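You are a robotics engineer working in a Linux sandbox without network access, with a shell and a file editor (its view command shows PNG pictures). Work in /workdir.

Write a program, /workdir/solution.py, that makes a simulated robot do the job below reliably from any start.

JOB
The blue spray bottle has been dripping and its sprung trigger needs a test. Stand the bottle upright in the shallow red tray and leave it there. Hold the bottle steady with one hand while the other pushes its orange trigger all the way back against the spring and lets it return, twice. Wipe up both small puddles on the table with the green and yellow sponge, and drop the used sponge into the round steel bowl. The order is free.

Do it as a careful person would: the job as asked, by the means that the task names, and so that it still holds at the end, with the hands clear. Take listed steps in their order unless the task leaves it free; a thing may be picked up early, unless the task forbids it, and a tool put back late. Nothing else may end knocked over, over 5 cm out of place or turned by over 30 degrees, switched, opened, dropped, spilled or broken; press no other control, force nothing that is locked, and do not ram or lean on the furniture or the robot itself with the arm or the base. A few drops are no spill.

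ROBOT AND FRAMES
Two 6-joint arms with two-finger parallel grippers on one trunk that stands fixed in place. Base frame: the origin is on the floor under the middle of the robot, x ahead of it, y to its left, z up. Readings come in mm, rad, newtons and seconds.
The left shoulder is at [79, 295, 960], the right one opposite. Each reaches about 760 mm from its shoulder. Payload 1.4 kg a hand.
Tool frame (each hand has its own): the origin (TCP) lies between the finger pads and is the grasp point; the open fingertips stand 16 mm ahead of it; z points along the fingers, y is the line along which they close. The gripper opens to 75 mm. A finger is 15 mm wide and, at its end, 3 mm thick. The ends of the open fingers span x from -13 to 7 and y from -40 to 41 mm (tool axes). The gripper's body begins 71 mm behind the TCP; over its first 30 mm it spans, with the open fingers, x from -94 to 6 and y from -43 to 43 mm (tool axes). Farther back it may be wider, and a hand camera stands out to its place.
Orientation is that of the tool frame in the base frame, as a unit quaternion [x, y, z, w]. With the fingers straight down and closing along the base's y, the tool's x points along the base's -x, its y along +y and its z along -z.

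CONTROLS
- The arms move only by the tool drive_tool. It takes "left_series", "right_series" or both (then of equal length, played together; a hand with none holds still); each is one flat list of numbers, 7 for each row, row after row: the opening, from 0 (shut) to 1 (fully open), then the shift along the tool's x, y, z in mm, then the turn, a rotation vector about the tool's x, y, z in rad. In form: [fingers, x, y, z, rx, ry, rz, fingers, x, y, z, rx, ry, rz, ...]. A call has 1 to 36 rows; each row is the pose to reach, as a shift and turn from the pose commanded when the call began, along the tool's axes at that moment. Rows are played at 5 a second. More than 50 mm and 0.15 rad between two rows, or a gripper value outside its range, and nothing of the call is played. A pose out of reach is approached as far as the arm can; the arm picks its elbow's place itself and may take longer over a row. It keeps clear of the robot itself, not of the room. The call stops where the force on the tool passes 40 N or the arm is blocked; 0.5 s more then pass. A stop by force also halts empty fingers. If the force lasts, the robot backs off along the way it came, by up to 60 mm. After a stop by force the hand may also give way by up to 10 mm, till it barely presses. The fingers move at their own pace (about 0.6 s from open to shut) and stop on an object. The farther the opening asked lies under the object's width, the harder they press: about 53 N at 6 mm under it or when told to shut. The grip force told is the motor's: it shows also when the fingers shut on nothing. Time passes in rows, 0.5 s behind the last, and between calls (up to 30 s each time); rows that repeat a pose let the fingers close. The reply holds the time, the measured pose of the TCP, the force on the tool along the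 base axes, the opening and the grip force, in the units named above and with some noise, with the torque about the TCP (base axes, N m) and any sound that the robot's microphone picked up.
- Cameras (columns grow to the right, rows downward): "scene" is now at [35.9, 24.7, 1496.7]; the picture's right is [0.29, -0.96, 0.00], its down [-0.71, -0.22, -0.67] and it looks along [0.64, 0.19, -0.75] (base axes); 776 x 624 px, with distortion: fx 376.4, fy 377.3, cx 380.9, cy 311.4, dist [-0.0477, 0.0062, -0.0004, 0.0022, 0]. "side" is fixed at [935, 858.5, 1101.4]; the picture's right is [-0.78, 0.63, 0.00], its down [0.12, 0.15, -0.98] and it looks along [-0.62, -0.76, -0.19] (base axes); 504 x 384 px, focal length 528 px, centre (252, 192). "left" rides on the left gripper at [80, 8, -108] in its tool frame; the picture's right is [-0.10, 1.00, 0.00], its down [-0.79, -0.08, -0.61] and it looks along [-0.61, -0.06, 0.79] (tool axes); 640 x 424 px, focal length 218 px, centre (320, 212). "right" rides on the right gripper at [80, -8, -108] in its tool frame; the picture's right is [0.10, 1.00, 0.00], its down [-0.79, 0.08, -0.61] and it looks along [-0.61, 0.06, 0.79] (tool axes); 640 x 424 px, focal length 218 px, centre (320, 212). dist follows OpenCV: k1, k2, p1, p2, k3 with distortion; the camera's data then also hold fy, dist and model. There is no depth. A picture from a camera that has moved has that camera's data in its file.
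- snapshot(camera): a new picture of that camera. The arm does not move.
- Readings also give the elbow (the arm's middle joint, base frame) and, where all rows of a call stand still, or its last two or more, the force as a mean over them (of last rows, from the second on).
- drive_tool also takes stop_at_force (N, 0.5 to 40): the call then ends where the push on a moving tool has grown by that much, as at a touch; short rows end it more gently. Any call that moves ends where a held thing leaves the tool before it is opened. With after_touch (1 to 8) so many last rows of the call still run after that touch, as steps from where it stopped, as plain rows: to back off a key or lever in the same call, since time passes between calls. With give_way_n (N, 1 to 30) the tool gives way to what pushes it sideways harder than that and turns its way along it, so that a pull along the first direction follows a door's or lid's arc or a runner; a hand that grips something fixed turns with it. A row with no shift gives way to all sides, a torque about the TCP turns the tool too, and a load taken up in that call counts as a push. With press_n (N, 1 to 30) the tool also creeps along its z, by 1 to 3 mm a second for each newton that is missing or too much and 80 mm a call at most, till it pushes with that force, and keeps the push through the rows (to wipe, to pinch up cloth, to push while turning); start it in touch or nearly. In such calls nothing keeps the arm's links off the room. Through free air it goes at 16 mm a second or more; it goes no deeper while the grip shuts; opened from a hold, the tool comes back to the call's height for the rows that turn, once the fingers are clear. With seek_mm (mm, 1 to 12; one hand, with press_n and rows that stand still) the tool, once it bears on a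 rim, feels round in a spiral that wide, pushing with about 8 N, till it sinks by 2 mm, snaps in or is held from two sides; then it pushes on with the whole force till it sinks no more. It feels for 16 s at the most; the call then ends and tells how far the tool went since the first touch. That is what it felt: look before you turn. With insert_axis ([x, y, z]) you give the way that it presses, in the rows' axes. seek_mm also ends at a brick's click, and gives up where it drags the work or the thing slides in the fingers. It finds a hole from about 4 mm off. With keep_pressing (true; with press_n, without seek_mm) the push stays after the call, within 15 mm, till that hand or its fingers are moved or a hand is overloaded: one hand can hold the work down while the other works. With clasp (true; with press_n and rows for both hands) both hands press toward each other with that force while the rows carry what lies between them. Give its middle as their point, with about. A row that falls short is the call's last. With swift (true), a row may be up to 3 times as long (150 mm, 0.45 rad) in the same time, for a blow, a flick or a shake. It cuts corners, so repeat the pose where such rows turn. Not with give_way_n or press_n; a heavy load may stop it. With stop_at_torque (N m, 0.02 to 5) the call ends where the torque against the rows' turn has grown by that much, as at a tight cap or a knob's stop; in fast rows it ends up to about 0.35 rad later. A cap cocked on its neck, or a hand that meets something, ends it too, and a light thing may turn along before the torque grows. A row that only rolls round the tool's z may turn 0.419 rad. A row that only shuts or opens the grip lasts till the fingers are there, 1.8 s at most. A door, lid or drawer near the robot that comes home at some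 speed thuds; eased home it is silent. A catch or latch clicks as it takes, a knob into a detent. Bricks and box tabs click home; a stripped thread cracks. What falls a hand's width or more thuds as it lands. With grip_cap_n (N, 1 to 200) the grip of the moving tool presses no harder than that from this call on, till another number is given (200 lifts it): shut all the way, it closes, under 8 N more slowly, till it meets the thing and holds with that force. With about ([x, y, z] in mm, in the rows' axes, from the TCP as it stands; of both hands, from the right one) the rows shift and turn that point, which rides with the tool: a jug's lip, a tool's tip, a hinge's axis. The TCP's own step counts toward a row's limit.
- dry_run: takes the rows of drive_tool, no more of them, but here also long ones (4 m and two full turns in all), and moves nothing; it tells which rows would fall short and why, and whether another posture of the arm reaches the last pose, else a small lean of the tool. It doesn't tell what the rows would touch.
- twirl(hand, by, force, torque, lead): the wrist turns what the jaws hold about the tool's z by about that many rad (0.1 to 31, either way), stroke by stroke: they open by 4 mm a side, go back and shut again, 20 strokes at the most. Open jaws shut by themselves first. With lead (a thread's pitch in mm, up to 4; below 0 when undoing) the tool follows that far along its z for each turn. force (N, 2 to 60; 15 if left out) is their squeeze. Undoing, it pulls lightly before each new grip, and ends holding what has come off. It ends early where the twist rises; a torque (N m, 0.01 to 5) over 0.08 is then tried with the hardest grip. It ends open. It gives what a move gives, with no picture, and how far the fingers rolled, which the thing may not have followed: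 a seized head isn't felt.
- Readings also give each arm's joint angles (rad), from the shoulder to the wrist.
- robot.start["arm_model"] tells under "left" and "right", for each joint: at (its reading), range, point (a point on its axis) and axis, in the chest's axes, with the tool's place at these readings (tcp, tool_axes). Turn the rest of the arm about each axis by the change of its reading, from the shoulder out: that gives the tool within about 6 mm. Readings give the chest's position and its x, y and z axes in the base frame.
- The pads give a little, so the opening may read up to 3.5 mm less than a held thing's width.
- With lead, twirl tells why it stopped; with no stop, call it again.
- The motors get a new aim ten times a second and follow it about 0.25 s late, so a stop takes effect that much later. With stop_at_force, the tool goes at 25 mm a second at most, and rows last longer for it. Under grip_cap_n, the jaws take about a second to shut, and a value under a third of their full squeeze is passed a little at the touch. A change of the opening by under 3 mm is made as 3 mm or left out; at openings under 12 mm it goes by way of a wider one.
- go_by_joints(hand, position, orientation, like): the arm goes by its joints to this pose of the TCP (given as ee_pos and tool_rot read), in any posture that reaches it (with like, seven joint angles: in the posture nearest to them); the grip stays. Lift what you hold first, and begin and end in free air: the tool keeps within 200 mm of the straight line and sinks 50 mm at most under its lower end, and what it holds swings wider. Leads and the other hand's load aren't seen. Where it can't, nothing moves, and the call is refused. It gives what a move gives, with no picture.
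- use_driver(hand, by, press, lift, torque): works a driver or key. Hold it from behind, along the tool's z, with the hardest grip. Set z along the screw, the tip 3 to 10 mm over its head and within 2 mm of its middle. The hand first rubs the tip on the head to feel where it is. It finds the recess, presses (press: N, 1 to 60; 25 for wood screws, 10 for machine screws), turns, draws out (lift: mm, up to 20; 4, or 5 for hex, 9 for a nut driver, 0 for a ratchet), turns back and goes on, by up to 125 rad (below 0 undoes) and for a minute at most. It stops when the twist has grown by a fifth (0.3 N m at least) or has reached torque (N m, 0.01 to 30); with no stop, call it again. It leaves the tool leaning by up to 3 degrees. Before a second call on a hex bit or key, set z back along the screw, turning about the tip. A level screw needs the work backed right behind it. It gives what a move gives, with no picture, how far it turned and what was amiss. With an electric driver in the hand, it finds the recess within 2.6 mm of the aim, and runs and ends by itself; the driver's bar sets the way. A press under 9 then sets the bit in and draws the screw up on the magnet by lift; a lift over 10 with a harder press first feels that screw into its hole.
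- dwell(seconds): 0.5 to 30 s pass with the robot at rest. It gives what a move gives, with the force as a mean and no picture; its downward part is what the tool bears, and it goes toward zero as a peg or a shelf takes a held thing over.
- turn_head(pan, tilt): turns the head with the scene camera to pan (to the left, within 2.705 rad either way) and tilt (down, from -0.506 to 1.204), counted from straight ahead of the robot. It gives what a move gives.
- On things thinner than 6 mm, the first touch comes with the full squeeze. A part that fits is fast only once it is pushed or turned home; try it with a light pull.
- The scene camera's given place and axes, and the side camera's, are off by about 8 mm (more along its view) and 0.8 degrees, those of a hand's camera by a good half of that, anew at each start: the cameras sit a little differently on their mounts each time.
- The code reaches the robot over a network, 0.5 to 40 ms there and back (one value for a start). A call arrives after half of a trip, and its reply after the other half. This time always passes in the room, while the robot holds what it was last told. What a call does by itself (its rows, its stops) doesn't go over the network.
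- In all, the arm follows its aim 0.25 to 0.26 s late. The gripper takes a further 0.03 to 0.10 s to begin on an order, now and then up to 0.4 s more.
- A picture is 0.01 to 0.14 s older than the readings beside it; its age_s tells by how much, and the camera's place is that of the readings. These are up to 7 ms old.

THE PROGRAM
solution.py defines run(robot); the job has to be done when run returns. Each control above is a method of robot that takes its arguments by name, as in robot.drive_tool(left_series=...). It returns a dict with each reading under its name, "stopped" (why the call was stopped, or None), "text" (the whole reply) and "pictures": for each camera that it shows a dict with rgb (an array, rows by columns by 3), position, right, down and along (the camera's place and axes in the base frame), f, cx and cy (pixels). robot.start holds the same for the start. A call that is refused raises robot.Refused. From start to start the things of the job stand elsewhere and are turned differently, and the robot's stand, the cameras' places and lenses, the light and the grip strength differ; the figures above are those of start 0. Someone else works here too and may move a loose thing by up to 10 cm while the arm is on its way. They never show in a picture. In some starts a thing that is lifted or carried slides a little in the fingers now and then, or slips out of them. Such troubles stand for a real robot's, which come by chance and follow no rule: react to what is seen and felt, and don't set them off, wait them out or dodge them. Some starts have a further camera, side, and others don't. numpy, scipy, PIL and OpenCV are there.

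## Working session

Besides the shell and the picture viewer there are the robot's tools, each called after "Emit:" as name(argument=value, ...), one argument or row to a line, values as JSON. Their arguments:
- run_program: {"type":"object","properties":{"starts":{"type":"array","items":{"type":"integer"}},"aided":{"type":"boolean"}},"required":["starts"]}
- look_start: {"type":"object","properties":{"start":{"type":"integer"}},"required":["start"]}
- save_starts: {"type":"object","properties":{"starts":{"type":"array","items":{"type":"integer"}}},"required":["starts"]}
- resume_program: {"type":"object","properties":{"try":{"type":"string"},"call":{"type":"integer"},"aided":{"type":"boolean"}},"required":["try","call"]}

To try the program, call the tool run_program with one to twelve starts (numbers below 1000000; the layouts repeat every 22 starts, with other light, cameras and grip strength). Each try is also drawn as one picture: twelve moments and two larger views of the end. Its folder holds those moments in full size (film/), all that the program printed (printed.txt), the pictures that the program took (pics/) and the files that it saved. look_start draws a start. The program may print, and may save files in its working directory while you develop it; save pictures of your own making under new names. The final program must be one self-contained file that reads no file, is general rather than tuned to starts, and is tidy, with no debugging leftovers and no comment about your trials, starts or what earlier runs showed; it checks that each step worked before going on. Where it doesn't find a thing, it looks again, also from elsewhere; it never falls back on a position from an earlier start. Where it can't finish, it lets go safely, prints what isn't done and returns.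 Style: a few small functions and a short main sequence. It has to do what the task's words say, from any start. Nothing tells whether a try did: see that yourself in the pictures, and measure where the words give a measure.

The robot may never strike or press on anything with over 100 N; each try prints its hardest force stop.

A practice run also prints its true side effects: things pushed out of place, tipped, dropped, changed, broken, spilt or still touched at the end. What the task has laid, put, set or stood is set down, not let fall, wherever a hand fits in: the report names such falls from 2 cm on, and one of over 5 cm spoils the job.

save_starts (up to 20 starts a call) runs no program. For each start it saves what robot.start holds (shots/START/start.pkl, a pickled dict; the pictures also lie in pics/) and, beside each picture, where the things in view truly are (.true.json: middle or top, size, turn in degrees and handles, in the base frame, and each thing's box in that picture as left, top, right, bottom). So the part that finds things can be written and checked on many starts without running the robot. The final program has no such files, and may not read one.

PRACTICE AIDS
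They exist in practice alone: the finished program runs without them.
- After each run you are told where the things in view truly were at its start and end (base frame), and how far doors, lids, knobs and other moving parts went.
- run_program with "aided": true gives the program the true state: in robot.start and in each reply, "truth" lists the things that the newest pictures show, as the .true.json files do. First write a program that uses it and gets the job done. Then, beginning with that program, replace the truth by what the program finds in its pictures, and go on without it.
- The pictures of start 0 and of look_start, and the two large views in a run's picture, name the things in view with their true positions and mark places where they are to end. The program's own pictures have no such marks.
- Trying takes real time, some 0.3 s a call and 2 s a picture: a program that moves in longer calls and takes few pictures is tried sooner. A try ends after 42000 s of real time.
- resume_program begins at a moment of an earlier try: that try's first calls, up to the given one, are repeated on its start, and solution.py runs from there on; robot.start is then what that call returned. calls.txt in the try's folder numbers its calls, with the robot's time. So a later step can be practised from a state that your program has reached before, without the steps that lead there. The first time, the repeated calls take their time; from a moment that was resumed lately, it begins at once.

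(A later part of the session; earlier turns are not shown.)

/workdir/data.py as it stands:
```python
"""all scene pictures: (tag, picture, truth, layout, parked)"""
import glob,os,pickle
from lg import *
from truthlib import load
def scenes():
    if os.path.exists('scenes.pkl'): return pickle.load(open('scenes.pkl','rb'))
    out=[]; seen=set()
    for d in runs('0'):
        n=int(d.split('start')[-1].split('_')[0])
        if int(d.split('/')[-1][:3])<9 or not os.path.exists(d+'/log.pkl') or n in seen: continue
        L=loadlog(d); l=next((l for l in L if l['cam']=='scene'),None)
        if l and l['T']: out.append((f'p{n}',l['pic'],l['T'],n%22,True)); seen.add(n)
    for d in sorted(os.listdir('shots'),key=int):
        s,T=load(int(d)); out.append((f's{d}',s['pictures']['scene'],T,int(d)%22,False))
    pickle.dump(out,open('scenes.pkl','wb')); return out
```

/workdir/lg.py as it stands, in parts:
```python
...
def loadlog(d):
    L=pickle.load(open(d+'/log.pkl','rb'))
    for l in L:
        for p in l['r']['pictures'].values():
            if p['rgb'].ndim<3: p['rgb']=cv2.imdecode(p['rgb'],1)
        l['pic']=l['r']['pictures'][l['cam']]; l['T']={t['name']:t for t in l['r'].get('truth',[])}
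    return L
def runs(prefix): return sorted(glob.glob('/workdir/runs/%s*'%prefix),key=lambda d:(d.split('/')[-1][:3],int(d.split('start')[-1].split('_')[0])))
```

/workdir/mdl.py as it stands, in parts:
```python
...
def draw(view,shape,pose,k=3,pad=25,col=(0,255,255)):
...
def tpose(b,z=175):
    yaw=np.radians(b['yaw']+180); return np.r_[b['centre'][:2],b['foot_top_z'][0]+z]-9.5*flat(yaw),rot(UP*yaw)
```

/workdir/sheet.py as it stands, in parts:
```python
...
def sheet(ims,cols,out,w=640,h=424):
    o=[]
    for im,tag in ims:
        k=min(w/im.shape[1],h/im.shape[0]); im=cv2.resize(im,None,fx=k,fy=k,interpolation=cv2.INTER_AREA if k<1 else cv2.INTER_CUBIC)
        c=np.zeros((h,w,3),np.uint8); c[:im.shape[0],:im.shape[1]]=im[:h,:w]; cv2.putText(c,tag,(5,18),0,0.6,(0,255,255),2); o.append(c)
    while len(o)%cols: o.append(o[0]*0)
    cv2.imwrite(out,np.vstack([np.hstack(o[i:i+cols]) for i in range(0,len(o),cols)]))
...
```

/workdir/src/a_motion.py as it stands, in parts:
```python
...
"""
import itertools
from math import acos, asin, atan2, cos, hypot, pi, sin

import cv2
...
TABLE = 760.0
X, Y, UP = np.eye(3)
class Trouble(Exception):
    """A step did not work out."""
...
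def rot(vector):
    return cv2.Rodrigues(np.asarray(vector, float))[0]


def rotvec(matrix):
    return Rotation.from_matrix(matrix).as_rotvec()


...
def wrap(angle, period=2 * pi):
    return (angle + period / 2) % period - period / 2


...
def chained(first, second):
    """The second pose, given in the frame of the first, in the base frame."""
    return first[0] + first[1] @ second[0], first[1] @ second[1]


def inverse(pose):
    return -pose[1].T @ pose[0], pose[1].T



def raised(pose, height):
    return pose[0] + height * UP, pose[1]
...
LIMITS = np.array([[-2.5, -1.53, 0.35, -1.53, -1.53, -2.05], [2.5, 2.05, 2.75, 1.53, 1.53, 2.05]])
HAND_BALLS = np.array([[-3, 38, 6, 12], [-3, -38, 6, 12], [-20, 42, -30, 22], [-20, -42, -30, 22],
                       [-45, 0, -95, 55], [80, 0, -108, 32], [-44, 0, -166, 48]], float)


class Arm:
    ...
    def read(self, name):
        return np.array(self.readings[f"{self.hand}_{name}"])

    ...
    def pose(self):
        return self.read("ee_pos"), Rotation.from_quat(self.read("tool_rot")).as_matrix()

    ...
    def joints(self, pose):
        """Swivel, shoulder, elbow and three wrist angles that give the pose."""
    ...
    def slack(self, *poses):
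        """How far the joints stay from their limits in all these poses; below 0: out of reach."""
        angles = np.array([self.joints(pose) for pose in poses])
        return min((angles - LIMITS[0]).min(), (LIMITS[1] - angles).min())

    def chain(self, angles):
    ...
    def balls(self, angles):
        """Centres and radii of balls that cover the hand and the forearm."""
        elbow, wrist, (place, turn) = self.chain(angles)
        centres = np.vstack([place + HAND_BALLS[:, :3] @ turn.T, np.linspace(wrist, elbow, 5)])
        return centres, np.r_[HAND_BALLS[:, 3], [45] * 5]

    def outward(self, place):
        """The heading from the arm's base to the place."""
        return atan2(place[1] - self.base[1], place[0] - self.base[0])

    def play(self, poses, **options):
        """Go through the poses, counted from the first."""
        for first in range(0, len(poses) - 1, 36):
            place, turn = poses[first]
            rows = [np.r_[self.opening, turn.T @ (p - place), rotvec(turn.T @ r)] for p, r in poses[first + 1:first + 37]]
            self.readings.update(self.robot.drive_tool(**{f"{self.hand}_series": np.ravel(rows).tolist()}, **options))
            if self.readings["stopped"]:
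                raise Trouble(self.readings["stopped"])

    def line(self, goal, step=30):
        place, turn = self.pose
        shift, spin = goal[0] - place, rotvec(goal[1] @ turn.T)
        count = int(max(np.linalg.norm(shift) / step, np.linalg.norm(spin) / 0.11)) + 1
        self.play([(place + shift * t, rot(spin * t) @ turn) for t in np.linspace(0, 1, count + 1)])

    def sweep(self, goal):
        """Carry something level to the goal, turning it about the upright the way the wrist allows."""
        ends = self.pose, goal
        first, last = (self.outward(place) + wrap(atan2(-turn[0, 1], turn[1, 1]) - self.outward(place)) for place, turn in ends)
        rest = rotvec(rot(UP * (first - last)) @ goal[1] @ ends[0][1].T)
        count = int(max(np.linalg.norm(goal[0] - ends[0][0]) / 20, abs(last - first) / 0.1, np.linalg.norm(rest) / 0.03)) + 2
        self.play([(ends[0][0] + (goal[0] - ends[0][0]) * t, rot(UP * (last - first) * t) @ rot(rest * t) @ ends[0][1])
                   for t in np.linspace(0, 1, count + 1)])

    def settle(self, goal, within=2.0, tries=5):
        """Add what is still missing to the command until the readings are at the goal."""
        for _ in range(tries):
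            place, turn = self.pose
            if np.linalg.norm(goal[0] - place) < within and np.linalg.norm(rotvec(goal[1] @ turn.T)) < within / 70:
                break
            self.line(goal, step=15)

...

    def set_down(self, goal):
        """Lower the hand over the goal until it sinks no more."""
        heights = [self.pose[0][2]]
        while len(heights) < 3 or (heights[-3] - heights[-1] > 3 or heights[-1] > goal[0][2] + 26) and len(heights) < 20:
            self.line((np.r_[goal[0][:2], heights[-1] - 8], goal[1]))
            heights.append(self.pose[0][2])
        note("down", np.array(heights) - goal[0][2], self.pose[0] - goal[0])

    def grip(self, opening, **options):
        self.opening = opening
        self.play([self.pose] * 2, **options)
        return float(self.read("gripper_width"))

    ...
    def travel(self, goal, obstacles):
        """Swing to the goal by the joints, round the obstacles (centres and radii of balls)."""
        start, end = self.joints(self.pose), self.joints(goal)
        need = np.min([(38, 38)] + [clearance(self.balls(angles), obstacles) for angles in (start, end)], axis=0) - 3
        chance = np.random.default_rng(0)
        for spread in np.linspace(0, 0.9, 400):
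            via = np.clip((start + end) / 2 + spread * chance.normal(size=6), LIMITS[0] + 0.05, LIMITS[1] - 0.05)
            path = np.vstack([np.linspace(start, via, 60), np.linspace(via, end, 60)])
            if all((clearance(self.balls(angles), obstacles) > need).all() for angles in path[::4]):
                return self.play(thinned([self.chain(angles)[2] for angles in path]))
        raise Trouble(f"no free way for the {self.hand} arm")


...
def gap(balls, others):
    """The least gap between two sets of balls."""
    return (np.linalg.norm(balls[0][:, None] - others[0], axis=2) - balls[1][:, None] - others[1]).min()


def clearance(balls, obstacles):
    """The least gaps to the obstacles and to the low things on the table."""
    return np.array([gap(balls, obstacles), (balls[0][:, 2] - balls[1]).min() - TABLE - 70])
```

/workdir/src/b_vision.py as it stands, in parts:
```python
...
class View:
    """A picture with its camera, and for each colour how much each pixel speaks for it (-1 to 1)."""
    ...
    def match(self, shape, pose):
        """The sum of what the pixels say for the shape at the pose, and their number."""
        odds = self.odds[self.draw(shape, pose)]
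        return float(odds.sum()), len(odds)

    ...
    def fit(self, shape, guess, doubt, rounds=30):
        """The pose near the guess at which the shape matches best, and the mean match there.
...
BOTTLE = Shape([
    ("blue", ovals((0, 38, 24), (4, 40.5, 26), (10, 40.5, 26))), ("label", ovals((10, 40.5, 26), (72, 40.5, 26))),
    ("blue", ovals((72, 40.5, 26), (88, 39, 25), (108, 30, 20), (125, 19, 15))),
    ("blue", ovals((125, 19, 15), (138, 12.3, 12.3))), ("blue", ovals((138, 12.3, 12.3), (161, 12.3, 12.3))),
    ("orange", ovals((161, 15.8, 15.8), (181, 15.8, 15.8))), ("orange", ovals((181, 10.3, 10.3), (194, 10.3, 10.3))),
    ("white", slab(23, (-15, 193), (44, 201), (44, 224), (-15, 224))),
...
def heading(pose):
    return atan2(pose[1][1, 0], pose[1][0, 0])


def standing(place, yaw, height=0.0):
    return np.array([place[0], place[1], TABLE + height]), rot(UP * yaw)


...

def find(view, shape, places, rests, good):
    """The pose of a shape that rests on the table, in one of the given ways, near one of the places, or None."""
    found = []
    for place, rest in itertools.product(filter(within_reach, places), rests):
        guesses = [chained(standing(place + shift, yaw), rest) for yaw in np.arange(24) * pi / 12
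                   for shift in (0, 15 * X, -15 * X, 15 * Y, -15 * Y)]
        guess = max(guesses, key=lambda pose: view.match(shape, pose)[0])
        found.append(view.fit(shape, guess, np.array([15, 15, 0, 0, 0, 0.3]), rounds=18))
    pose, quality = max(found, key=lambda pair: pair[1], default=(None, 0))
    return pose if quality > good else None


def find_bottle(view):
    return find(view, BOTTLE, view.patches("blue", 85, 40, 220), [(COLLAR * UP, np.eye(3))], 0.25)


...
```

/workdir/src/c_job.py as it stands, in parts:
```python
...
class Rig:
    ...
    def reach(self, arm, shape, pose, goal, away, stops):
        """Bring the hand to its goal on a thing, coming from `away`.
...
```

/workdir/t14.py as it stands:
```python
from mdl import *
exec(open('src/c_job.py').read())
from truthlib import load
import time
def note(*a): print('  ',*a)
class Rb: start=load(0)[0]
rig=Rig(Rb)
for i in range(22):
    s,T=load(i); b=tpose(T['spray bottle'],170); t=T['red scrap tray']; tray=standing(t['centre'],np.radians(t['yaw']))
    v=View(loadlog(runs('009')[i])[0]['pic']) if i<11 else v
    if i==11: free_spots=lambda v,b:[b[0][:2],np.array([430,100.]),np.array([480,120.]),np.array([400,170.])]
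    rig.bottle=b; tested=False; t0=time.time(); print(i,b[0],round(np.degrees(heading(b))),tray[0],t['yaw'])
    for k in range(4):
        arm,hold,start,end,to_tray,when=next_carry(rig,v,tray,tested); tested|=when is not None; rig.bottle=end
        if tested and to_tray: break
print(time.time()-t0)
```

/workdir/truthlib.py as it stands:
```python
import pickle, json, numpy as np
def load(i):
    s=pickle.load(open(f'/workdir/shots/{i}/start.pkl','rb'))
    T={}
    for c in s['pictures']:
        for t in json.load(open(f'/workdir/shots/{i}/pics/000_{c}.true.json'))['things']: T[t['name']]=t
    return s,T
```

View /workdir/v/b.png

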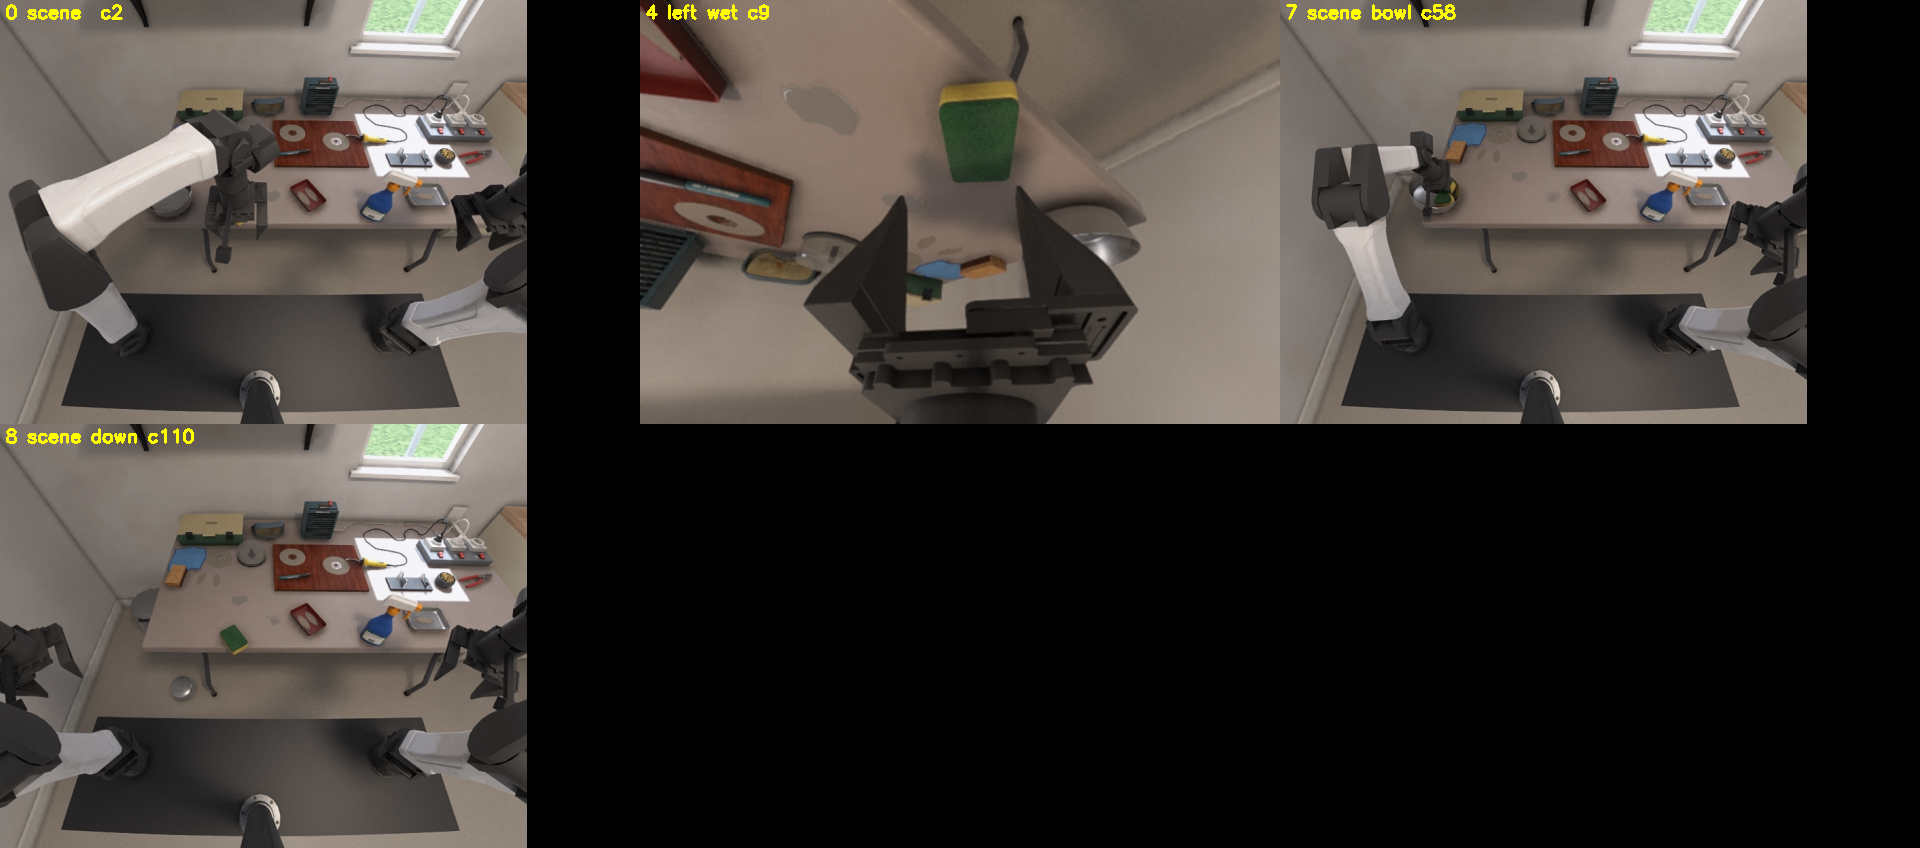

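```bash
cd /workdir && grep -v '^$' runs/016_start13/printed.txt | sed 's/\.0\([],]\)/\1/g; s/  */ /g' | sed -n 7,22p | cut -c1-170; for d in runs/016*; do echo $d $(grep -E "lifted|aim" $d/printed.txt | head -6 | sed -E 's/^c[0-9]+ p[0-9]+ t[0-9]+ ([a-z]+).*tilt ([0-9]+) z ([0-9]+).*/\1:\2,\3/'); done; cat sheet.py | head -20
```

```text
 MOVED c41 t63 sponge [426. 378. 789.] [429. 377. 780.] tilt None yaw None hand at 21
c45 p9 t68 wet [] bowl [430. 394. 760.]
c46 p10 t68 bottle [ 450.3 -364.5 930. ] -61 tray [ 494.9 -173.9 760. ] 123 | B [452, -385, 872] -31.0 tilt 0 z 760.0
c46 p10 t68 plan right hold 4 twist 0 to [430. 114. 930.] 100 spot None 1.01 317 | B [452, -385, 872] -31.0 tilt 0 z 760.0
c48 p11 t73 reach right [-9.4 12.4 18.6] [ 4.7 1.1 -4.9] 0.65 | B [452, -385, 872] -31.0 tilt 0 z 760.0
c51 p12 t75 reach right [0.4 2.9 4.6] [ 0.9 0.2 -1. ] 0.63 | B [452, -385, 872] -31.0 tilt 0 z 760.0
c60 p12 t83 reached [ 0.7 1.6 -0.1] | B [456, -390, 873] -24.0 tilt 2 z 759.0
c65 p12 t87 lifted | B [457, -377, 910] -60.0 tilt 12 z 789.0
 MOVED c66 t93 red scrap tray [ 497. -189. 771.] [ 525. -154. 771.] tilt 0 yaw -76.0 hand at 341
c74 p12 t100 down [39.5 33.6 24.7 17.4 12. 11.1 10.7] [-1.7 1.7 10.7] | B [418, 117, 879] 101.0 tilt 15 z 756.0 T [525, -154]
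 MOVED c75 t102 spray bottle [418. 117. 879.] [397. 77. 874.] tilt 7 yaw 102.0 hand at 153
 MOVED c76 t102 spray bottle [397. 77. 874.] [391. 92. 875.] tilt 8 yaw 102.0 hand at 154
 MOVED c77 t104 spray bottle [391. 92. 875.] [416. 99. 875.] tilt 7 yaw 101.0 hand at 179
 MOVED c78 t108 spray bottle [416. 99. 875.] [407. 88. 873.] tilt 1 yaw 102.0 hand at 416
c79 p13 t108 bottle [403.3 107.4 930. ] -79 tray [ 522.3 -138.8 760. ] 104 | B [409, 91, 873] 102.0 tilt 2 z 760.0
c79 p13 t108 plan left hold 4 twist 0 to [ 522.3 -138.8 934. ] -76 tray first 0.16 173 | B [409, 91, 873] 102.0 tilt 2 z 760.0
runs/016_start10 lifted:0,800 aim:2,801 aim:0,799
runs/016_start11 lifted:1,803 aim:2,803 aim:1,798
runs/016_start13 lifted:12,789
runs/016_start15 lifted:1,798 aim:1,808
runs/016_start16 lifted:0,803 aim:1,804 aim:1,798
runs/016_start17 lifted:1,787 aim:2,788 aim:1,789
runs/016_start18 lifted:1,803 lifted:0,802 aim:1,792 aim:1,793 aim:2,797
runs/016_start19 c193 p53 t184 lifted c196 p54 t188 aim 0.47 [ 580.7 -177.6 970.9] [0. 0. 0.] [ 0.6 2.5 -150.8] c200 p55 t191 aim 0.48 [ 561.3 -190.6 970.3] [0. 0. 0.] [ 0.3 0.2 -150.3]
runs/016_start20 lifted:0,801 aim:1,803
runs/016_start21 lifted:1,803 aim:2,799 aim:1,799
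runs/016_start4 lifted:0,802 aim:1,806 aim:1,805
runs/016_start5 lifted:1,799 lifted:0,797 aim:1,792
import pickle,cv2,numpy as np,sys
def sheet(ims,cols,out,w=640,h=424):
    o=[]
    for im,tag in ims:
        k=min(w/im.shape[1],h/im.shape[0]); im=cv2.resize(im,None,fx=k,fy=k,interpolation=cv2.INTER_AREA if k<1 else cv2.INTER_CUBIC)
        c=np.zeros((h,w,3),np.uint8); c[:im.shape[0],:im.shape[1]]=im[:h,:w]; cv2.putText(c,tag,(5,18),0,0.6,(0,255,255),2); o.append(c)
    while len(o)%cols: o.append(o[0]*0)
    cv2.imwrite(out,np.vstack([np.hstack(o[i:i+cols]) for i in range(0,len(o),cols)]))
if __name__=='__main__':
    from lg import loadlog; L=loadlog(sys.argv[1])
    idx=[int(x) for x in sys.argv[2:]] or range(len(L))
    print([(i,l['cam'],l['tag']) for i,l in enumerate(L)])
    sheet([(L[i]['r']['pictures'][L[i]['cam']]['rgb'][:,:,::-1],f"{i} {L[i]['cam']} {L[i]['tag']}") for i in idx],3,'/workdir/v/b.png')
```

```bash
cd /workdir && cat crop.py mdl.py lg.py t23.py; python3 - <<'EOF'
from mdl import *
L=loadlog('runs/016_start13')
for i in (0,3,8,9,10,11): print(i,L[i]['cam'],L[i]['tag'])
EOF
```

```text
import sys,cv2,numpy as np
from lg import loadlog
from sheet import sheet
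# usage: crop.py x0 y0 x1 y1 cols run:idx ...
x0,y0,x1,y1,cols=map(int,sys.argv[1:6]); ims=[]; cache={}
for a in sys.argv[6:]:
    r,ii=a.split(':'); L=cache.setdefault(r,None) or loadlog('runs/'+r); cache[r]=L
    for i in ii.split(','):
        l=L[int(i)]; im=l['pic']['rgb'][y0:y1,x0:x1,::-1]
        im=np.uint8(255*(im/255.)**0.6)
        ims.append((im,f"{r} {i} {l['cam']}"))
w=1600//cols
sheet(ims,cols,'v/b.png',w,int(w*(y1-y0)/(x1-x0)))
exec(open('/workdir/src/a_motion.py').read()+open('/workdir/src/b_vision.py').read())
from lg import *; from sheet import sheet
np.set_printoptions(precision=1, suppress=True, linewidth=200)
def draw(view,shape,pose,k=3,pad=25,col=(0,255,255)):
    px=view.pixels(shape.points@pose[1].T+pose[0]); H,W=view.rgb.shape[:2]
    lo=np.maximum(px.min(0)-pad,0).astype(int); hi=np.minimum(px.max(0)+pad,(W,H)).astype(int)
    if (hi-lo<5).any(): lo=np.array([0,0]); hi=np.array([W,H])
    im=np.uint8(view.rgb[lo[1]:hi[1],lo[0]:hi[0],::-1]*255); im=cv2.resize(im,None,fx=k,fy=k,interpolation=cv2.INTER_CUBIC)
    lab=np.zeros(im.shape[:2],np.uint8); c=np.int32((px-lo+.5)*k)
    for i in np.argsort(-np.linalg.norm(shape.middles@pose[1].T+pose[0]-view.place,axis=1)):
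        cv2.fillConvexPoly(lab,cv2.convexHull(c[shape.spans[i]]),shape.colours[i])
    e=(lab!=np.roll(lab,1,0))|(lab!=np.roll(lab,1,1)); im[e]=col
    return im
def tpose(b,z=175):
    yaw=np.radians(b['yaw']+180); return np.r_[b['centre'][:2],b['foot_top_z'][0]+z]-9.5*flat(yaw),rot(UP*yaw)
import pickle,cv2,numpy as np,glob
def loadlog(d):
    L=pickle.load(open(d+'/log.pkl','rb'))
    for l in L:
        for p in l['r']['pictures'].values():
            if p['rgb'].ndim<3: p['rgb']=cv2.imdecode(p['rgb'],1)
        l['pic']=l['r']['pictures'][l['cam']]; l['T']={t['name']:t for t in l['r'].get('truth',[])}
    return L
def runs(prefix): return sorted(glob.glob('/workdir/runs/%s*'%prefix),key=lambda d:(d.split('/')[-1][:3],int(d.split('start')[-1].split('_')[0])))
from data import *
from solution import *
from multiprocessing import Pool
S=[s for s in scenes() if s[4]]
def one(i):
    tag,p,T,lay,parked=S[i]; v=View(p); b=find_bottle(v); v.ignore(BOTTLE,b); o=[tag]
    for f,n in ((find_sponge,'sponge'),(find_tray,'red scrap tray')):
        r=f(v); o.append('None' if r is None else '%.0f%s'%(np.linalg.norm(r[0][:2]-T[n]['centre'][:2]),'' if r[1][2,2]>.9 else 'FLIP'))
    r=find_bowl(v); o.append('%.0f %.2f'%(np.linalg.norm(r[:2]-T['rinse bowl']['centre'][:2]),DBG['bowl'][0])); o.append(str(find_puddles(v) is not None))
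    return ' '.join(o)
if __name__=='__main__':
    with Pool(2) as p: print(' | '.join(p.map(one,range(len(S)))))
0 scene  c2
3 scene  c7
8 scene left c45
9 scene wet c46
10 right plan c48
11 right reach c51
```

```bash
cd /workdir && cat > t33.py <<'EOF'
from mdl import *
L=loadlog('runs/016_start13'); ims=[]
for i in (9,10):
    l=L[i]; v=View(l['pic']); t=tpose(L[9]['T']['spray bottle'],170)
    b=find_bottle(View(L[9]['pic']))
    for name,g in (('found',b),('true',t)):
        p,q=v.fit(BOTTLE,g,np.array([15,15,0,0,0,.3]) if i==9 else np.array([18, 18, 8, 0.05, 0.05, 0.08]))
        print(i,name,p[0],np.degrees(heading(p)),q,v.match(BOTTLE,p))
        ims.append((draw(v,BOTTLE,p,5),name))
sheet(ims,4,'v/b.png',420,560)
EOF
python3 t33.py
```

```text
9 found [ 450.6 -364.8  930. ] -56.08155435876849 0.317935666492586 (822.8175048828125, 2588)
9 true [ 452.4 -370.4  930. ] 147.42202004327447 0.5668508237576788 (1291.85302734375, 2279)
10 found [ 441.4 -355.2  949.1] -66.55583953039256 0.6434890014992944 (5472.23046875, 8504)
10 true [ 465.5 -395.   933.3] 149.84437333434764 0.7864641442718151 (7093.1201171875, 9019)
```

View /workdir/v/b.png

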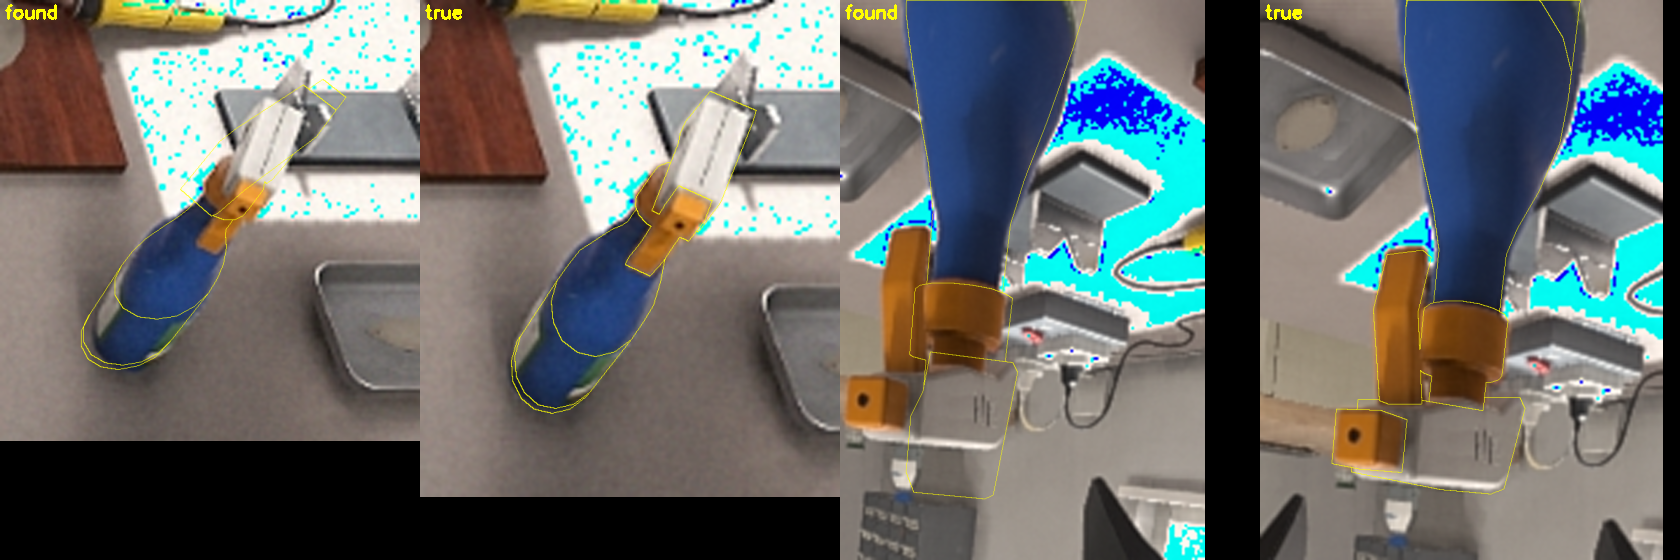

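```bash
cd /workdir && python3 - <<'EOF'
s=open('src/b_vision.py').read()
old=s[s.index("def find(view"):s.index("def find_bottle")]
new='''def find(view, shape, places, rests, good):
    """The pose of a shape that rests on the table, in one of the given ways, near one of the places, or None."""
    def merit(pose):
        return view.match(shape, pose)[0]

    found = []
    for place, rest, yaws in itertools.product(filter(within_reach, places), rests, np.arange(24).reshape(4, 6) * pi / 12):
        guesses = [chained(standing(place + (x, y, 0), yaw), rest) for yaw in yaws for x in (-15, 0, 15) for y in (-15, 0, 15)]
        found.append(view.fit(shape, max(guesses, key=merit), np.array([12, 12, 0, 0, 0, 0.25]), rounds=15))
    return max((pose for pose, quality in found if quality > good), key=merit, default=None)


'''
open('src/b_vision.py','w').write(s.replace(old,new))
EOF
cat > t34.py <<'EOF'
from mdl import *
import os,time
from multiprocessing import Pool
def items():
    if os.path.exists('parked.pkl'): return pickle.load(open('parked.pkl','rb'))
    out=[]
    for d in runs('0'):
        if int(d.split('/')[-1][:3])<9 or not os.path.exists(d+'/log.pkl'): continue
        last=None
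        for i,l in enumerate(loadlog(d)):
            if l['cam']!='scene' or 'spray bottle' not in l['T'] or 'left_ee_pos' not in l['st']: continue
            if l['st']['left_ee_pos'][0]>260 or l['st']['right_ee_pos'][0]>260 or i==0: continue
            key=tuple(np.round(np.array(l['T']['spray bottle']['centre'])/20))+tuple(np.round(np.array(l['T'].get('sponge',{'centre':[0]})['centre'])/20))
            if key!=last: out.append((d.split('/')[-1]+':%d'%i,l['pic'],l['T']))
            last=key
    pickle.dump(out,open('parked.pkl','wb')); return out
S=items()
def one(i):
    tag,p,T=S[i]; v=View(p); t0=time.time(); b=find_bottle(v); t=tpose(T['spray bottle'],170)
    if b is None: return tag,999,999,0,0
    return tag,np.linalg.norm(b[0][:2]-t[0][:2]),np.degrees(wrap(heading(b)-heading(t))),v.match(BOTTLE,b)[0]/v.match(BOTTLE,b)[1],time.time()-t0
if __name__=='__main__':
    with Pool(2) as p: R=p.map(one,range(len(S)))
    A=np.array([r[1:] for r in R]); print(len(R),np.percentile(np.abs(A),[5,50,90,100],axis=0))
    for r in R:
        if r[1]>35 or abs(r[2])>9 or r[3]<0.35: print(r)
EOF
OMP_NUM_THREADS=1 OPENBLAS_NUM_THREADS=1 python3 t34.py
```

```text
Traceback (most recent call last):
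  File "/workdir/t34.py", line 17, in <module>
    S=items()
  File "/workdir/t34.py", line 11, in items
    if l['cam']!='scene' or 'spray bottle' not in l['T'] or 'left_ee_pos' not in l['st']: continue
                                                                                 ~^^^^^^
KeyError: 'st'
```

```bash
cd /workdir && sed -i "s/'left_ee_pos' not in l\['st'\]/'left_ee_pos' not in l.get('st',{})/" t34.py && OMP_NUM_THREADS=1 OPENBLAS_NUM_THREADS=1 python3 t34.py
```

```text
64 [[ 3.   0.3  0.5  0.6]
 [ 9.8  1.1  0.5  0.6]
 [21.6  2.8  0.6  1.2]
 [22.4  4.4  0.6  1.3]]
```

```bash
cd /workdir && grep -v '^$' runs/016_start16/printed.txt | sed 's/\.0\([],]\)/\1/g; s/  */ /g' | sed -n 8,24p | cut -c1-170; grep -h "down" runs/016_start18/printed.txt runs/016_start17/printed.txt | cut -c1-200; sed -n 50,70p runs/016_start16/calls.txt
```

```text
c44 p9 t69 wet [] bowl [462. 432. 760.]
c45 p10 t69 bottle [ 470.8 -338.7 930. ] -157 tray [406.1 -36.4 760. ] 75 | B [473, -350, 872] 24.0 tilt 0 z 760.0
c45 p10 t69 plan right hold 7 twist 0 to [406.1 -36.4 934. ] -105 tray first 0.0 173 | B [473, -350, 872] 24.0 tilt 0 z 760.0
c47 p11 t73 reach right [ 13. -4.9 -10.6] [ 0.4 2. -1.7] 0.61 | B [473, -350, 872] 24.0 tilt 0 z 760.0
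c51 p12 t76 reach right [0.7 1.2 0.2] [-0.5 0.5 -0. ] 0.63 | B [473, -350, 872] 24.0 tilt 0 z 760.0
c56 p12 t81 reached [ 0.9 -0.8 1. ] | B [473, -350, 872] 24.0 tilt 0 z 760.0
trouble: the bottle's head was missed
c62 p13 t87 bottle [ 470.8 -337.6 930. ] -157 tray [406.1 -36.4 760. ] 75 | B [473, -350, 872] 24.0 tilt 0 z 760.0
c62 p13 t87 plan right hold 7 twist 0 to [406.1 -36.4 934. ] -105 tray first 0.0 155 | B [473, -350, 872] 24.0 tilt 0 z 760.0
c64 p14 t91 reach right [13. -5.6 -9.8] [ 0.5 1.8 -1.4] 0.61 | B [473, -350, 872] 24.0 tilt 0 z 760.0
c69 p15 t95 reach right [-0.1 0.5 0.7] [-0.4 0. -0.4] 0.64 | B [473, -350, 872] 24.0 tilt 0 z 760.0
c74 p15 t99 reached [-0.4 1.2 -0.6] | B [473, -350, 872] 24.0 tilt 0 z 760.0
c77 p16 t106 reach left [ 20.9 -16.7 7. ] [-0.2 -4. 0.9] 0.66 | B [473, -350, 872] 23.0 tilt 0 z 760.0
c83 p17 t111 reach left [-5.4 -0.4 -1.2] [-0.8 -0. 0. ] 0.74 | B [473, -350, 872] 23.0 tilt 0 z 760.0
c89 p18 t116 reach left [-1.7 0.8 -1.9] [-0.6 -0.1 0.9] 0.75 | B [473, -350, 872] 23.0 tilt 0 z 760.0
c93 p18 t121 reached [-0.4 0.1 -1.6] | B [473, -350, 872] 23.0 tilt 0 z 760.0
 SOUND 94 ['heard: click']
c112 p18 t148 down [41.7 38.2 27.4 12.2  3.9  3.   2.5] [-0.7 -0.6  2.5] | B [415.0, -11.0, 874.0] 178.0 tilt 4 z 759.0 T [460.0, -197.0]
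c155 p24 t191 down [38.3 30.  26.8 25.7 24.3] [ 0.  -1.3 24.3] | B [467.0, -208.0, 898.0] 110.0 tilt 2 z 784.0 T [460.0, -197.0]
c73 p14 t93 down [39.5 34.9 21.9 15.9 16.3 15.2] [ 2.3  1.  15.2] | B [466.0, -67.0, 878.0] 30.0 tilt 1 z 764.0 T [456.0, -62.0]
50 76.5 s drive_tool
51 76.5 s snapshot
52 77.8 s drive_tool
53 78.6 s drive_tool
54 79.3 s drive_tool
55 80.0 s drive_tool
56 80.8 s drive_tool
57 81.9 s drive_tool
58 83.1 s drive_tool
59 84.0 s drive_tool
60 85.2 s drive_tool
61 87.3 s drive_tool
62 87.4 s snapshot
63 90.6 s drive_tool
64 90.6 s snapshot
65 92.5 s drive_tool
66 93.2 s drive_tool
67 94.0 s drive_tool
68 94.8 s drive_tool
69 94.8 s snapshot
70 96.2 s drive_tool
```

```bash
cd /workdir && cp -r src src_v3 && python3 - <<'EOF'
import re
s=open('src/a_motion.py').read()
def rep(a,b):
    global s
    assert s.count(a)==1,(a,s.count(a)); s=s.replace(a,b)
rep('''    return -pose[1].T @ pose[0], pose[1].T



def raised''','''    return -pose[1].T @ pose[0], pose[1].T


def raised''')
rep('''[-45, 0, -95, 55], [80, 0, -108, 32], [-44, 0, -166, 48]], float)
''','''[-45, 0, -95, 55], [80, 0, -108, 32], [-44, 0, -166, 48]], float)
TRUNK_FRONT, TRUNK_TOP = 160.0, 850.0
''')
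rep('''        """How far the joints stay from their limits in all these poses; below 0: out of reach."""
        angles = np.array([self.joints(pose) for pose in poses])
        return min((angles - LIMITS[0]).min(), (LIMITS[1] - angles).min())
''','''        """How far the arm stays from its joints' limits and from the trunk in all these poses; below 0: out of reach."""
        angles = np.array([self.joints(pose) for pose in poses])
        least = min((angles - LIMITS[0]).min(), (LIMITS[1] - angles).min())
        return least if least < 0 else min(least, *(gap_to_trunk(self.balls(each)) / 150 for each in angles))
''')
rep('''            if self.readings["stopped"]:
                raise Trouble(self.readings["stopped"])
''','''            if self.readings["stopped"]:
                raise Trouble(self.readings["stopped"])
            if any(float(short) > 20 for short in re.findall(r"short by ([\\d.]+) mm", self.readings["text"])):
                raise Trouble(f"the {self.hand} arm can't get there")
''')
rep('import itertools\n','import itertools\nimport re\n')
a=s.index('    def sweep('); b=s.index('    def settle(')
s=s[:a]+'''    def level_way(self, start, goal):
        """Waypoints that keep a carried thing level and turn it about the upright the way the wrist allows."""
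        first, last = (self.outward(place) + wrap(atan2(-turn[0, 1], turn[1, 1]) - self.outward(place)) for place, turn in (start, goal))
        rest = rotvec(rot(UP * (first - last)) @ goal[1] @ start[1].T)
        count = int(max(np.linalg.norm(goal[0] - start[0]) / 55, abs(last - first) / 0.35)) + 1
        return [(start[0] + (goal[0] - start[0]) * t, rot(UP * (last - first) * t) @ rot(rest * t) @ start[1])
                for t in np.linspace(0, 1, count + 1)[1:]]

    def sweep(self, goal):
        """Carry something level to the goal, making up for the arm's droop at each waypoint."""
        for waypoint in self.level_way(self.pose, goal):
            self.line(waypoint, step=20)

'''+s[b:]
a=s.index('    def set_down('); b=s.index('    def grip(')
s=s[:a]+'''    def set_down(self, goal):
        """Lower the hand over the goal until it sinks no more and the arm is rid of the load."""
        heights = [self.pose[0][2]]
        while len(heights) < 5 or (heights[-5] - heights[-1] > 4 or heights[-1] > goal[0][2] + 30) and len(heights) < 24:
            self.line((np.r_[goal[0][:2], heights[-1] - 8], goal[1]))
            heights.append(self.pose[0][2])
        note("down", np.array(heights) - goal[0][2], self.pose[0] - goal[0])

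'''+s[b:]
rep('self.play([self.pose] * 2, **options)','self.play([self.pose] * 4, **options)')
rep('need = np.min([(38, 38)] +','need = np.min([(38, 38, 20)] +')
a=s.index('def clearance(')
s=s[:a]+'''def gap_to_trunk(balls):
    """The least gap to the plate that carries the arms and to the pole that carries the head."""
    (x, y, z), radii = balls[0].T, balls[1]
    plate = np.hypot(np.maximum(x - TRUNK_FRONT, 0), np.maximum(z - TRUNK_TOP, 0))
    return (np.minimum(plate, np.hypot(x, y)) - radii).min() - 10


def clearance(balls, obstacles):
    """The least gaps to the obstacles, to the low things on the table and to the trunk."""
    return np.array([gap(balls, obstacles), (balls[0][:, 2] - balls[1]).min() - TABLE - 70, gap_to_trunk(balls)])
'''
open('src/a_motion.py','w').write(s)
EOF
sed -i 's/print(.  .,\*a)/print("  ",*[x for x in a[1:]])/' t14.py; python3 t14.py 2>&1 | cut -c1-120
```

```text
0 [ 410.5 -103.5  930. ] 3 [555. -55. 760.] -110.0
   right hold 4 twist 0 to [555. -55. 934.] 70 tray first 0.04 47
1 [ 443.9 -207.6  930. ] 16 [473. -83. 760.] 156.0
   right hold 2 twist 0 to [473. -83. 934.] -24 tray first 0.18 101
2 [ 506.9 -225.4  930. ] -16 [ 507. -100.  760.] -159.0
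   right hold 2 twist 0 to [ 507. -100.  934.] 21 tray then 0.0 119
3 [ 445.3 -250.2  930. ] 104 [445. -55. 760.] -23.0
   right hold 2 twist 4 to [445. -55. 934.] -23 tray first 1.68 47
4 [ 366.3 -253.8  930. ] -104 [423. -53. 760.] 62.0
   right hold 7 twist 0 to [ 366.3 -253.8  930. ] 180 spot then 1.06 47
   right hold 7 twist 0 to [423. -53. 934.] -118 tray None 0.0 47
5 [ 444.  -361.5  930. ] 90 [435. -86. 760.] 141.0
   right hold 7 twist 1 to [ 444.  -361.5  930. ] -160 spot then 2.0 83
   right hold 8 twist 0 to [435. -86. 934.] 141 tray None 0.42 83
6 [ 368.5 -311.5  930. ] -93 [ 373. -153.  760.] 162.0
   right hold 6 twist 0 to [ 373. -153.  934.] 172 tray then 0.98 65
7 [ 452.  -394.5  930. ] -90 [ 496. -139.  760.] 99.0
   right hold 3 twist 1 to [ 496. -139.  934.] 89 tray then 1.43 65
8 [ 443.9 -337.3  930. ] -114 [410. -84. 760.] -11.0
   right hold 7 twist 2 to [410. -84. 934.] 169 tray first 0.82 101
9 [ 504.1 -213.   930. ] -109 [385. -79. 760.] 15.0
   right hold 8 twist 0 to [385. -79. 934.] -165 tray first 0.1 101
10 [ 471.5 -339.8  930. ] -179 [ 417. -115.  760.] -149.0
   right hold 7 twist 1 to [ 417. -115.  934.] -149 tray first 0.37 65
11 [ 443.3 -350.1  930. ] 167 [391. -81. 760.] 85.0
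   right hold 8 twist 3 to [391. -81. 934.] -95 tray first 0.7 83
12 [ 468.8 -273.6  930. ] -83 [529. -93. 760.] 76.0
   right hold 3 twist 3 to [529. -93. 934.] 76 tray then 0.83 83
13 [ 460.1 -389.9  930. ] 149 [ 497. -189.  760.] -58.0
   right hold 9 twist 0 to [480. 120. 930.] 180 spot None 1.06 83
   left hold 9 twist 0 to [ 497. -189.  934.] 122 tray first 0.06 83
14 [ 478.5 -278.7  930. ] -178 [572. -72. 760.] -94.0
   right hold 9 twist 0 to [572. -72. 934.] -104 tray first 0.35 83
15 [ 410.6 -256.3  930. ] -143 [ 438. -123.  760.] 48.0
   right hold 7 twist 0 to [ 438. -123.  934.] -132 tray first 0.0 83
16 [ 481.7 -346.1  930. ] -156 [415. -42. 760.] -105.0
   right hold 7 twist 0 to [415. -42. 934.] -105 tray first 0.05 83
17 [ 545.4 -357.5  930. ] -152 [463. -90. 760.] -139.0
   right hold 7 twist 0 to [463. -90. 934.] -139 tray then 0.5 83
18 [ 404.9 -373.3  930. ] 77 [ 460. -197.  760.] 108.0
   right hold 3 twist 4 to [430. 100. 930.] 0 spot None 2.09 83
   left hold 4 twist 0 to [ 460. -197.  934.] -72 tray first 0.1 83
19 [ 468.8 -410.8  930. ] -120 [ 547. -185.  760.] -149.0
   right hold 8 twist 2 to [ 547. -185.  934.] -149 tray then 0.41 83
20 [ 522.5 -359.   930. ] 180 [ 488. -134.  760.] -160.0
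   right hold 7 twist 0 to [ 488. -134.  934.] -160 tray then 0.03 83
21 [ 482.7 -342.5  930. ] 94 [ 506. -119.  760.] 14.0
   right hold 9 twist 3 to [ 506. -119.  934.] -166 tray then 0.7 83
0.25755953788757324
```

```bash
cd /workdir && grep -h " down " runs/01[0-6]*/printed.txt | sed 's/  */ /g' | grep -E "down \[ ?[2-5][0-9]\.[0-9]? " | sed -E 's/.*down \[([^]]*)\] \[([^]]*)\].*(tilt.*z [0-9]+).*/\1 | \3/' | awk '{print}' | cut -c1-110; grep -E "plan|down" runs/016_start18/printed.txt runs/016_start5/printed.txt | cut -d: -f2 | sed 's/  */ /g' | cut -c1-190
```

```text
39.3 39.4 38.8 34.3 25.5 18.4 9.9 2.5 -2.4 -2.1 -2.7 -2.9 | tilt 2 z 764
40.2 31.6 22.6 15.7 7.3 -0.8 -2.1 -2.2 -2.3 | tilt 2 z 764
40. 30.1 14.5 13.8 13.6 13.2 | tilt 1 z 765
35.5 26.9 20.9 12.8 7.2 7.3 7.4 6.9 | tilt 3 z 764
39.2 37.3 32.5 22.8 15.3 4.2 3.8 4. 3.4 | tilt 3 z 764
26. 26. 26.1 25.2 | tilt 6 z 779
36.9 28.1 23.8 15.8 10.5 1.5 -0. -0.2 | tilt 2 z 764
38.2 28.1 22.6 14.1 9.3 4.1 3.6 3.  | tilt 1 z 765
36.2 27.9 16. 8.8 4.5 2.4 2.  | tilt 1 z 764
39.5 33.6 24.7 17.4 12. 11.1 10.7 | tilt 15 z 756
43.7 27.7 18.5 11.7 4.2 0.2 -0.2 -0.4 | tilt 2 z 764
35.4 32.4 27.4 21.8 13.5 7.7 2.1 1.6 0.9 | tilt 1 z 765
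39.5 34.9 21.9 15.9 16.3 15.2 | tilt 1 z 764
41.7 38.2 27.4 12.2 3.9 3. 2.5 | tilt 4 z 759
38.3 30. 26.8 25.7 24.3 | tilt 2 z 784
c208 p55 t198 down [41.3 36.8 35.4 24.1 17.2 9.9 3.1 1.1 0.9] [ 5. -0.1 0.9]
42.1 26.3 16.8 8.7 4.1 3.8 3.5 | tilt 1 z 764
38.6 27. 21.3 13.2 9.8 5.6 5.5 4.8 | tilt 3 z 763
40.6 37.4 34.9 27.3 20.6 12.2 3. -0.2 -0.4 -0.8 | tilt 1 z 764
39.9 30.8 15.1 10.1 9.1 8.8 | tilt 1 z 760
32.6 17.6 11.7 5.5 4.1 4.5 | tilt 2 z 764
c45 p10 t68 plan right hold 2 twist 4 to [404. 10. 930.] 0 spot first 1.94 317 | B [407.0, -364.0, 872.0] -103.0 tilt 0 z 760.0
c112 p18 t148 down [41.7 38.2 27.4 12.2 3.9 3. 2.5] [-0.7 -0.6 2.5] | B [415.0, -11.0, 874.0] 178.0 tilt 4 z 759.0 T [460.0, -197.0]
c117 p19 t155 plan left hold 4 twist 0 to [ 453.1 -197.5 934. ] -71 tray None 0.0 245 | B [417.0, -19.0, 872.0] 178.0 tilt 0 z 760.0
c155 p24 t191 down [38.3 30. 26.8 25.7 24.3] [ 0. -1.3 24.3] | B [467.0, -208.0, 898.0] 110.0 tilt 2 z 784.0 T [460.0, -197.0]
c45 p10 t66 plan right hold 8 twist 1 to [432. 94. 930.] 180 spot None 1.74 245 | B [444.0, -352.0, 872.0] -90.0 tilt 0 z 760.0
c68 p12 t92 down [39.9 30.8 15.1 10.1 9.1 8.8] [2.4 0.6 8.8] | B [428.0, 86.0, 873.0] -1.0 tilt 1 z 760.0 T [435.0, -86.0]
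c73 p13 t100 plan left hold 8 twist 0 to [434.5 -89.3 934. ] 141 tray first 0.16 137 | B [426.0, 87.0, 872.0] -1.0 tilt 0 z 760.0
c136 p22 t168 down [32.6 17.6 11.7 5.5 4.1 4.5] [ 4.3 -5.1 4.5] | B [435.0, -90.0, 878.0] -41.0 tilt 2 z 764.0 T [435.0, -86.0]
```

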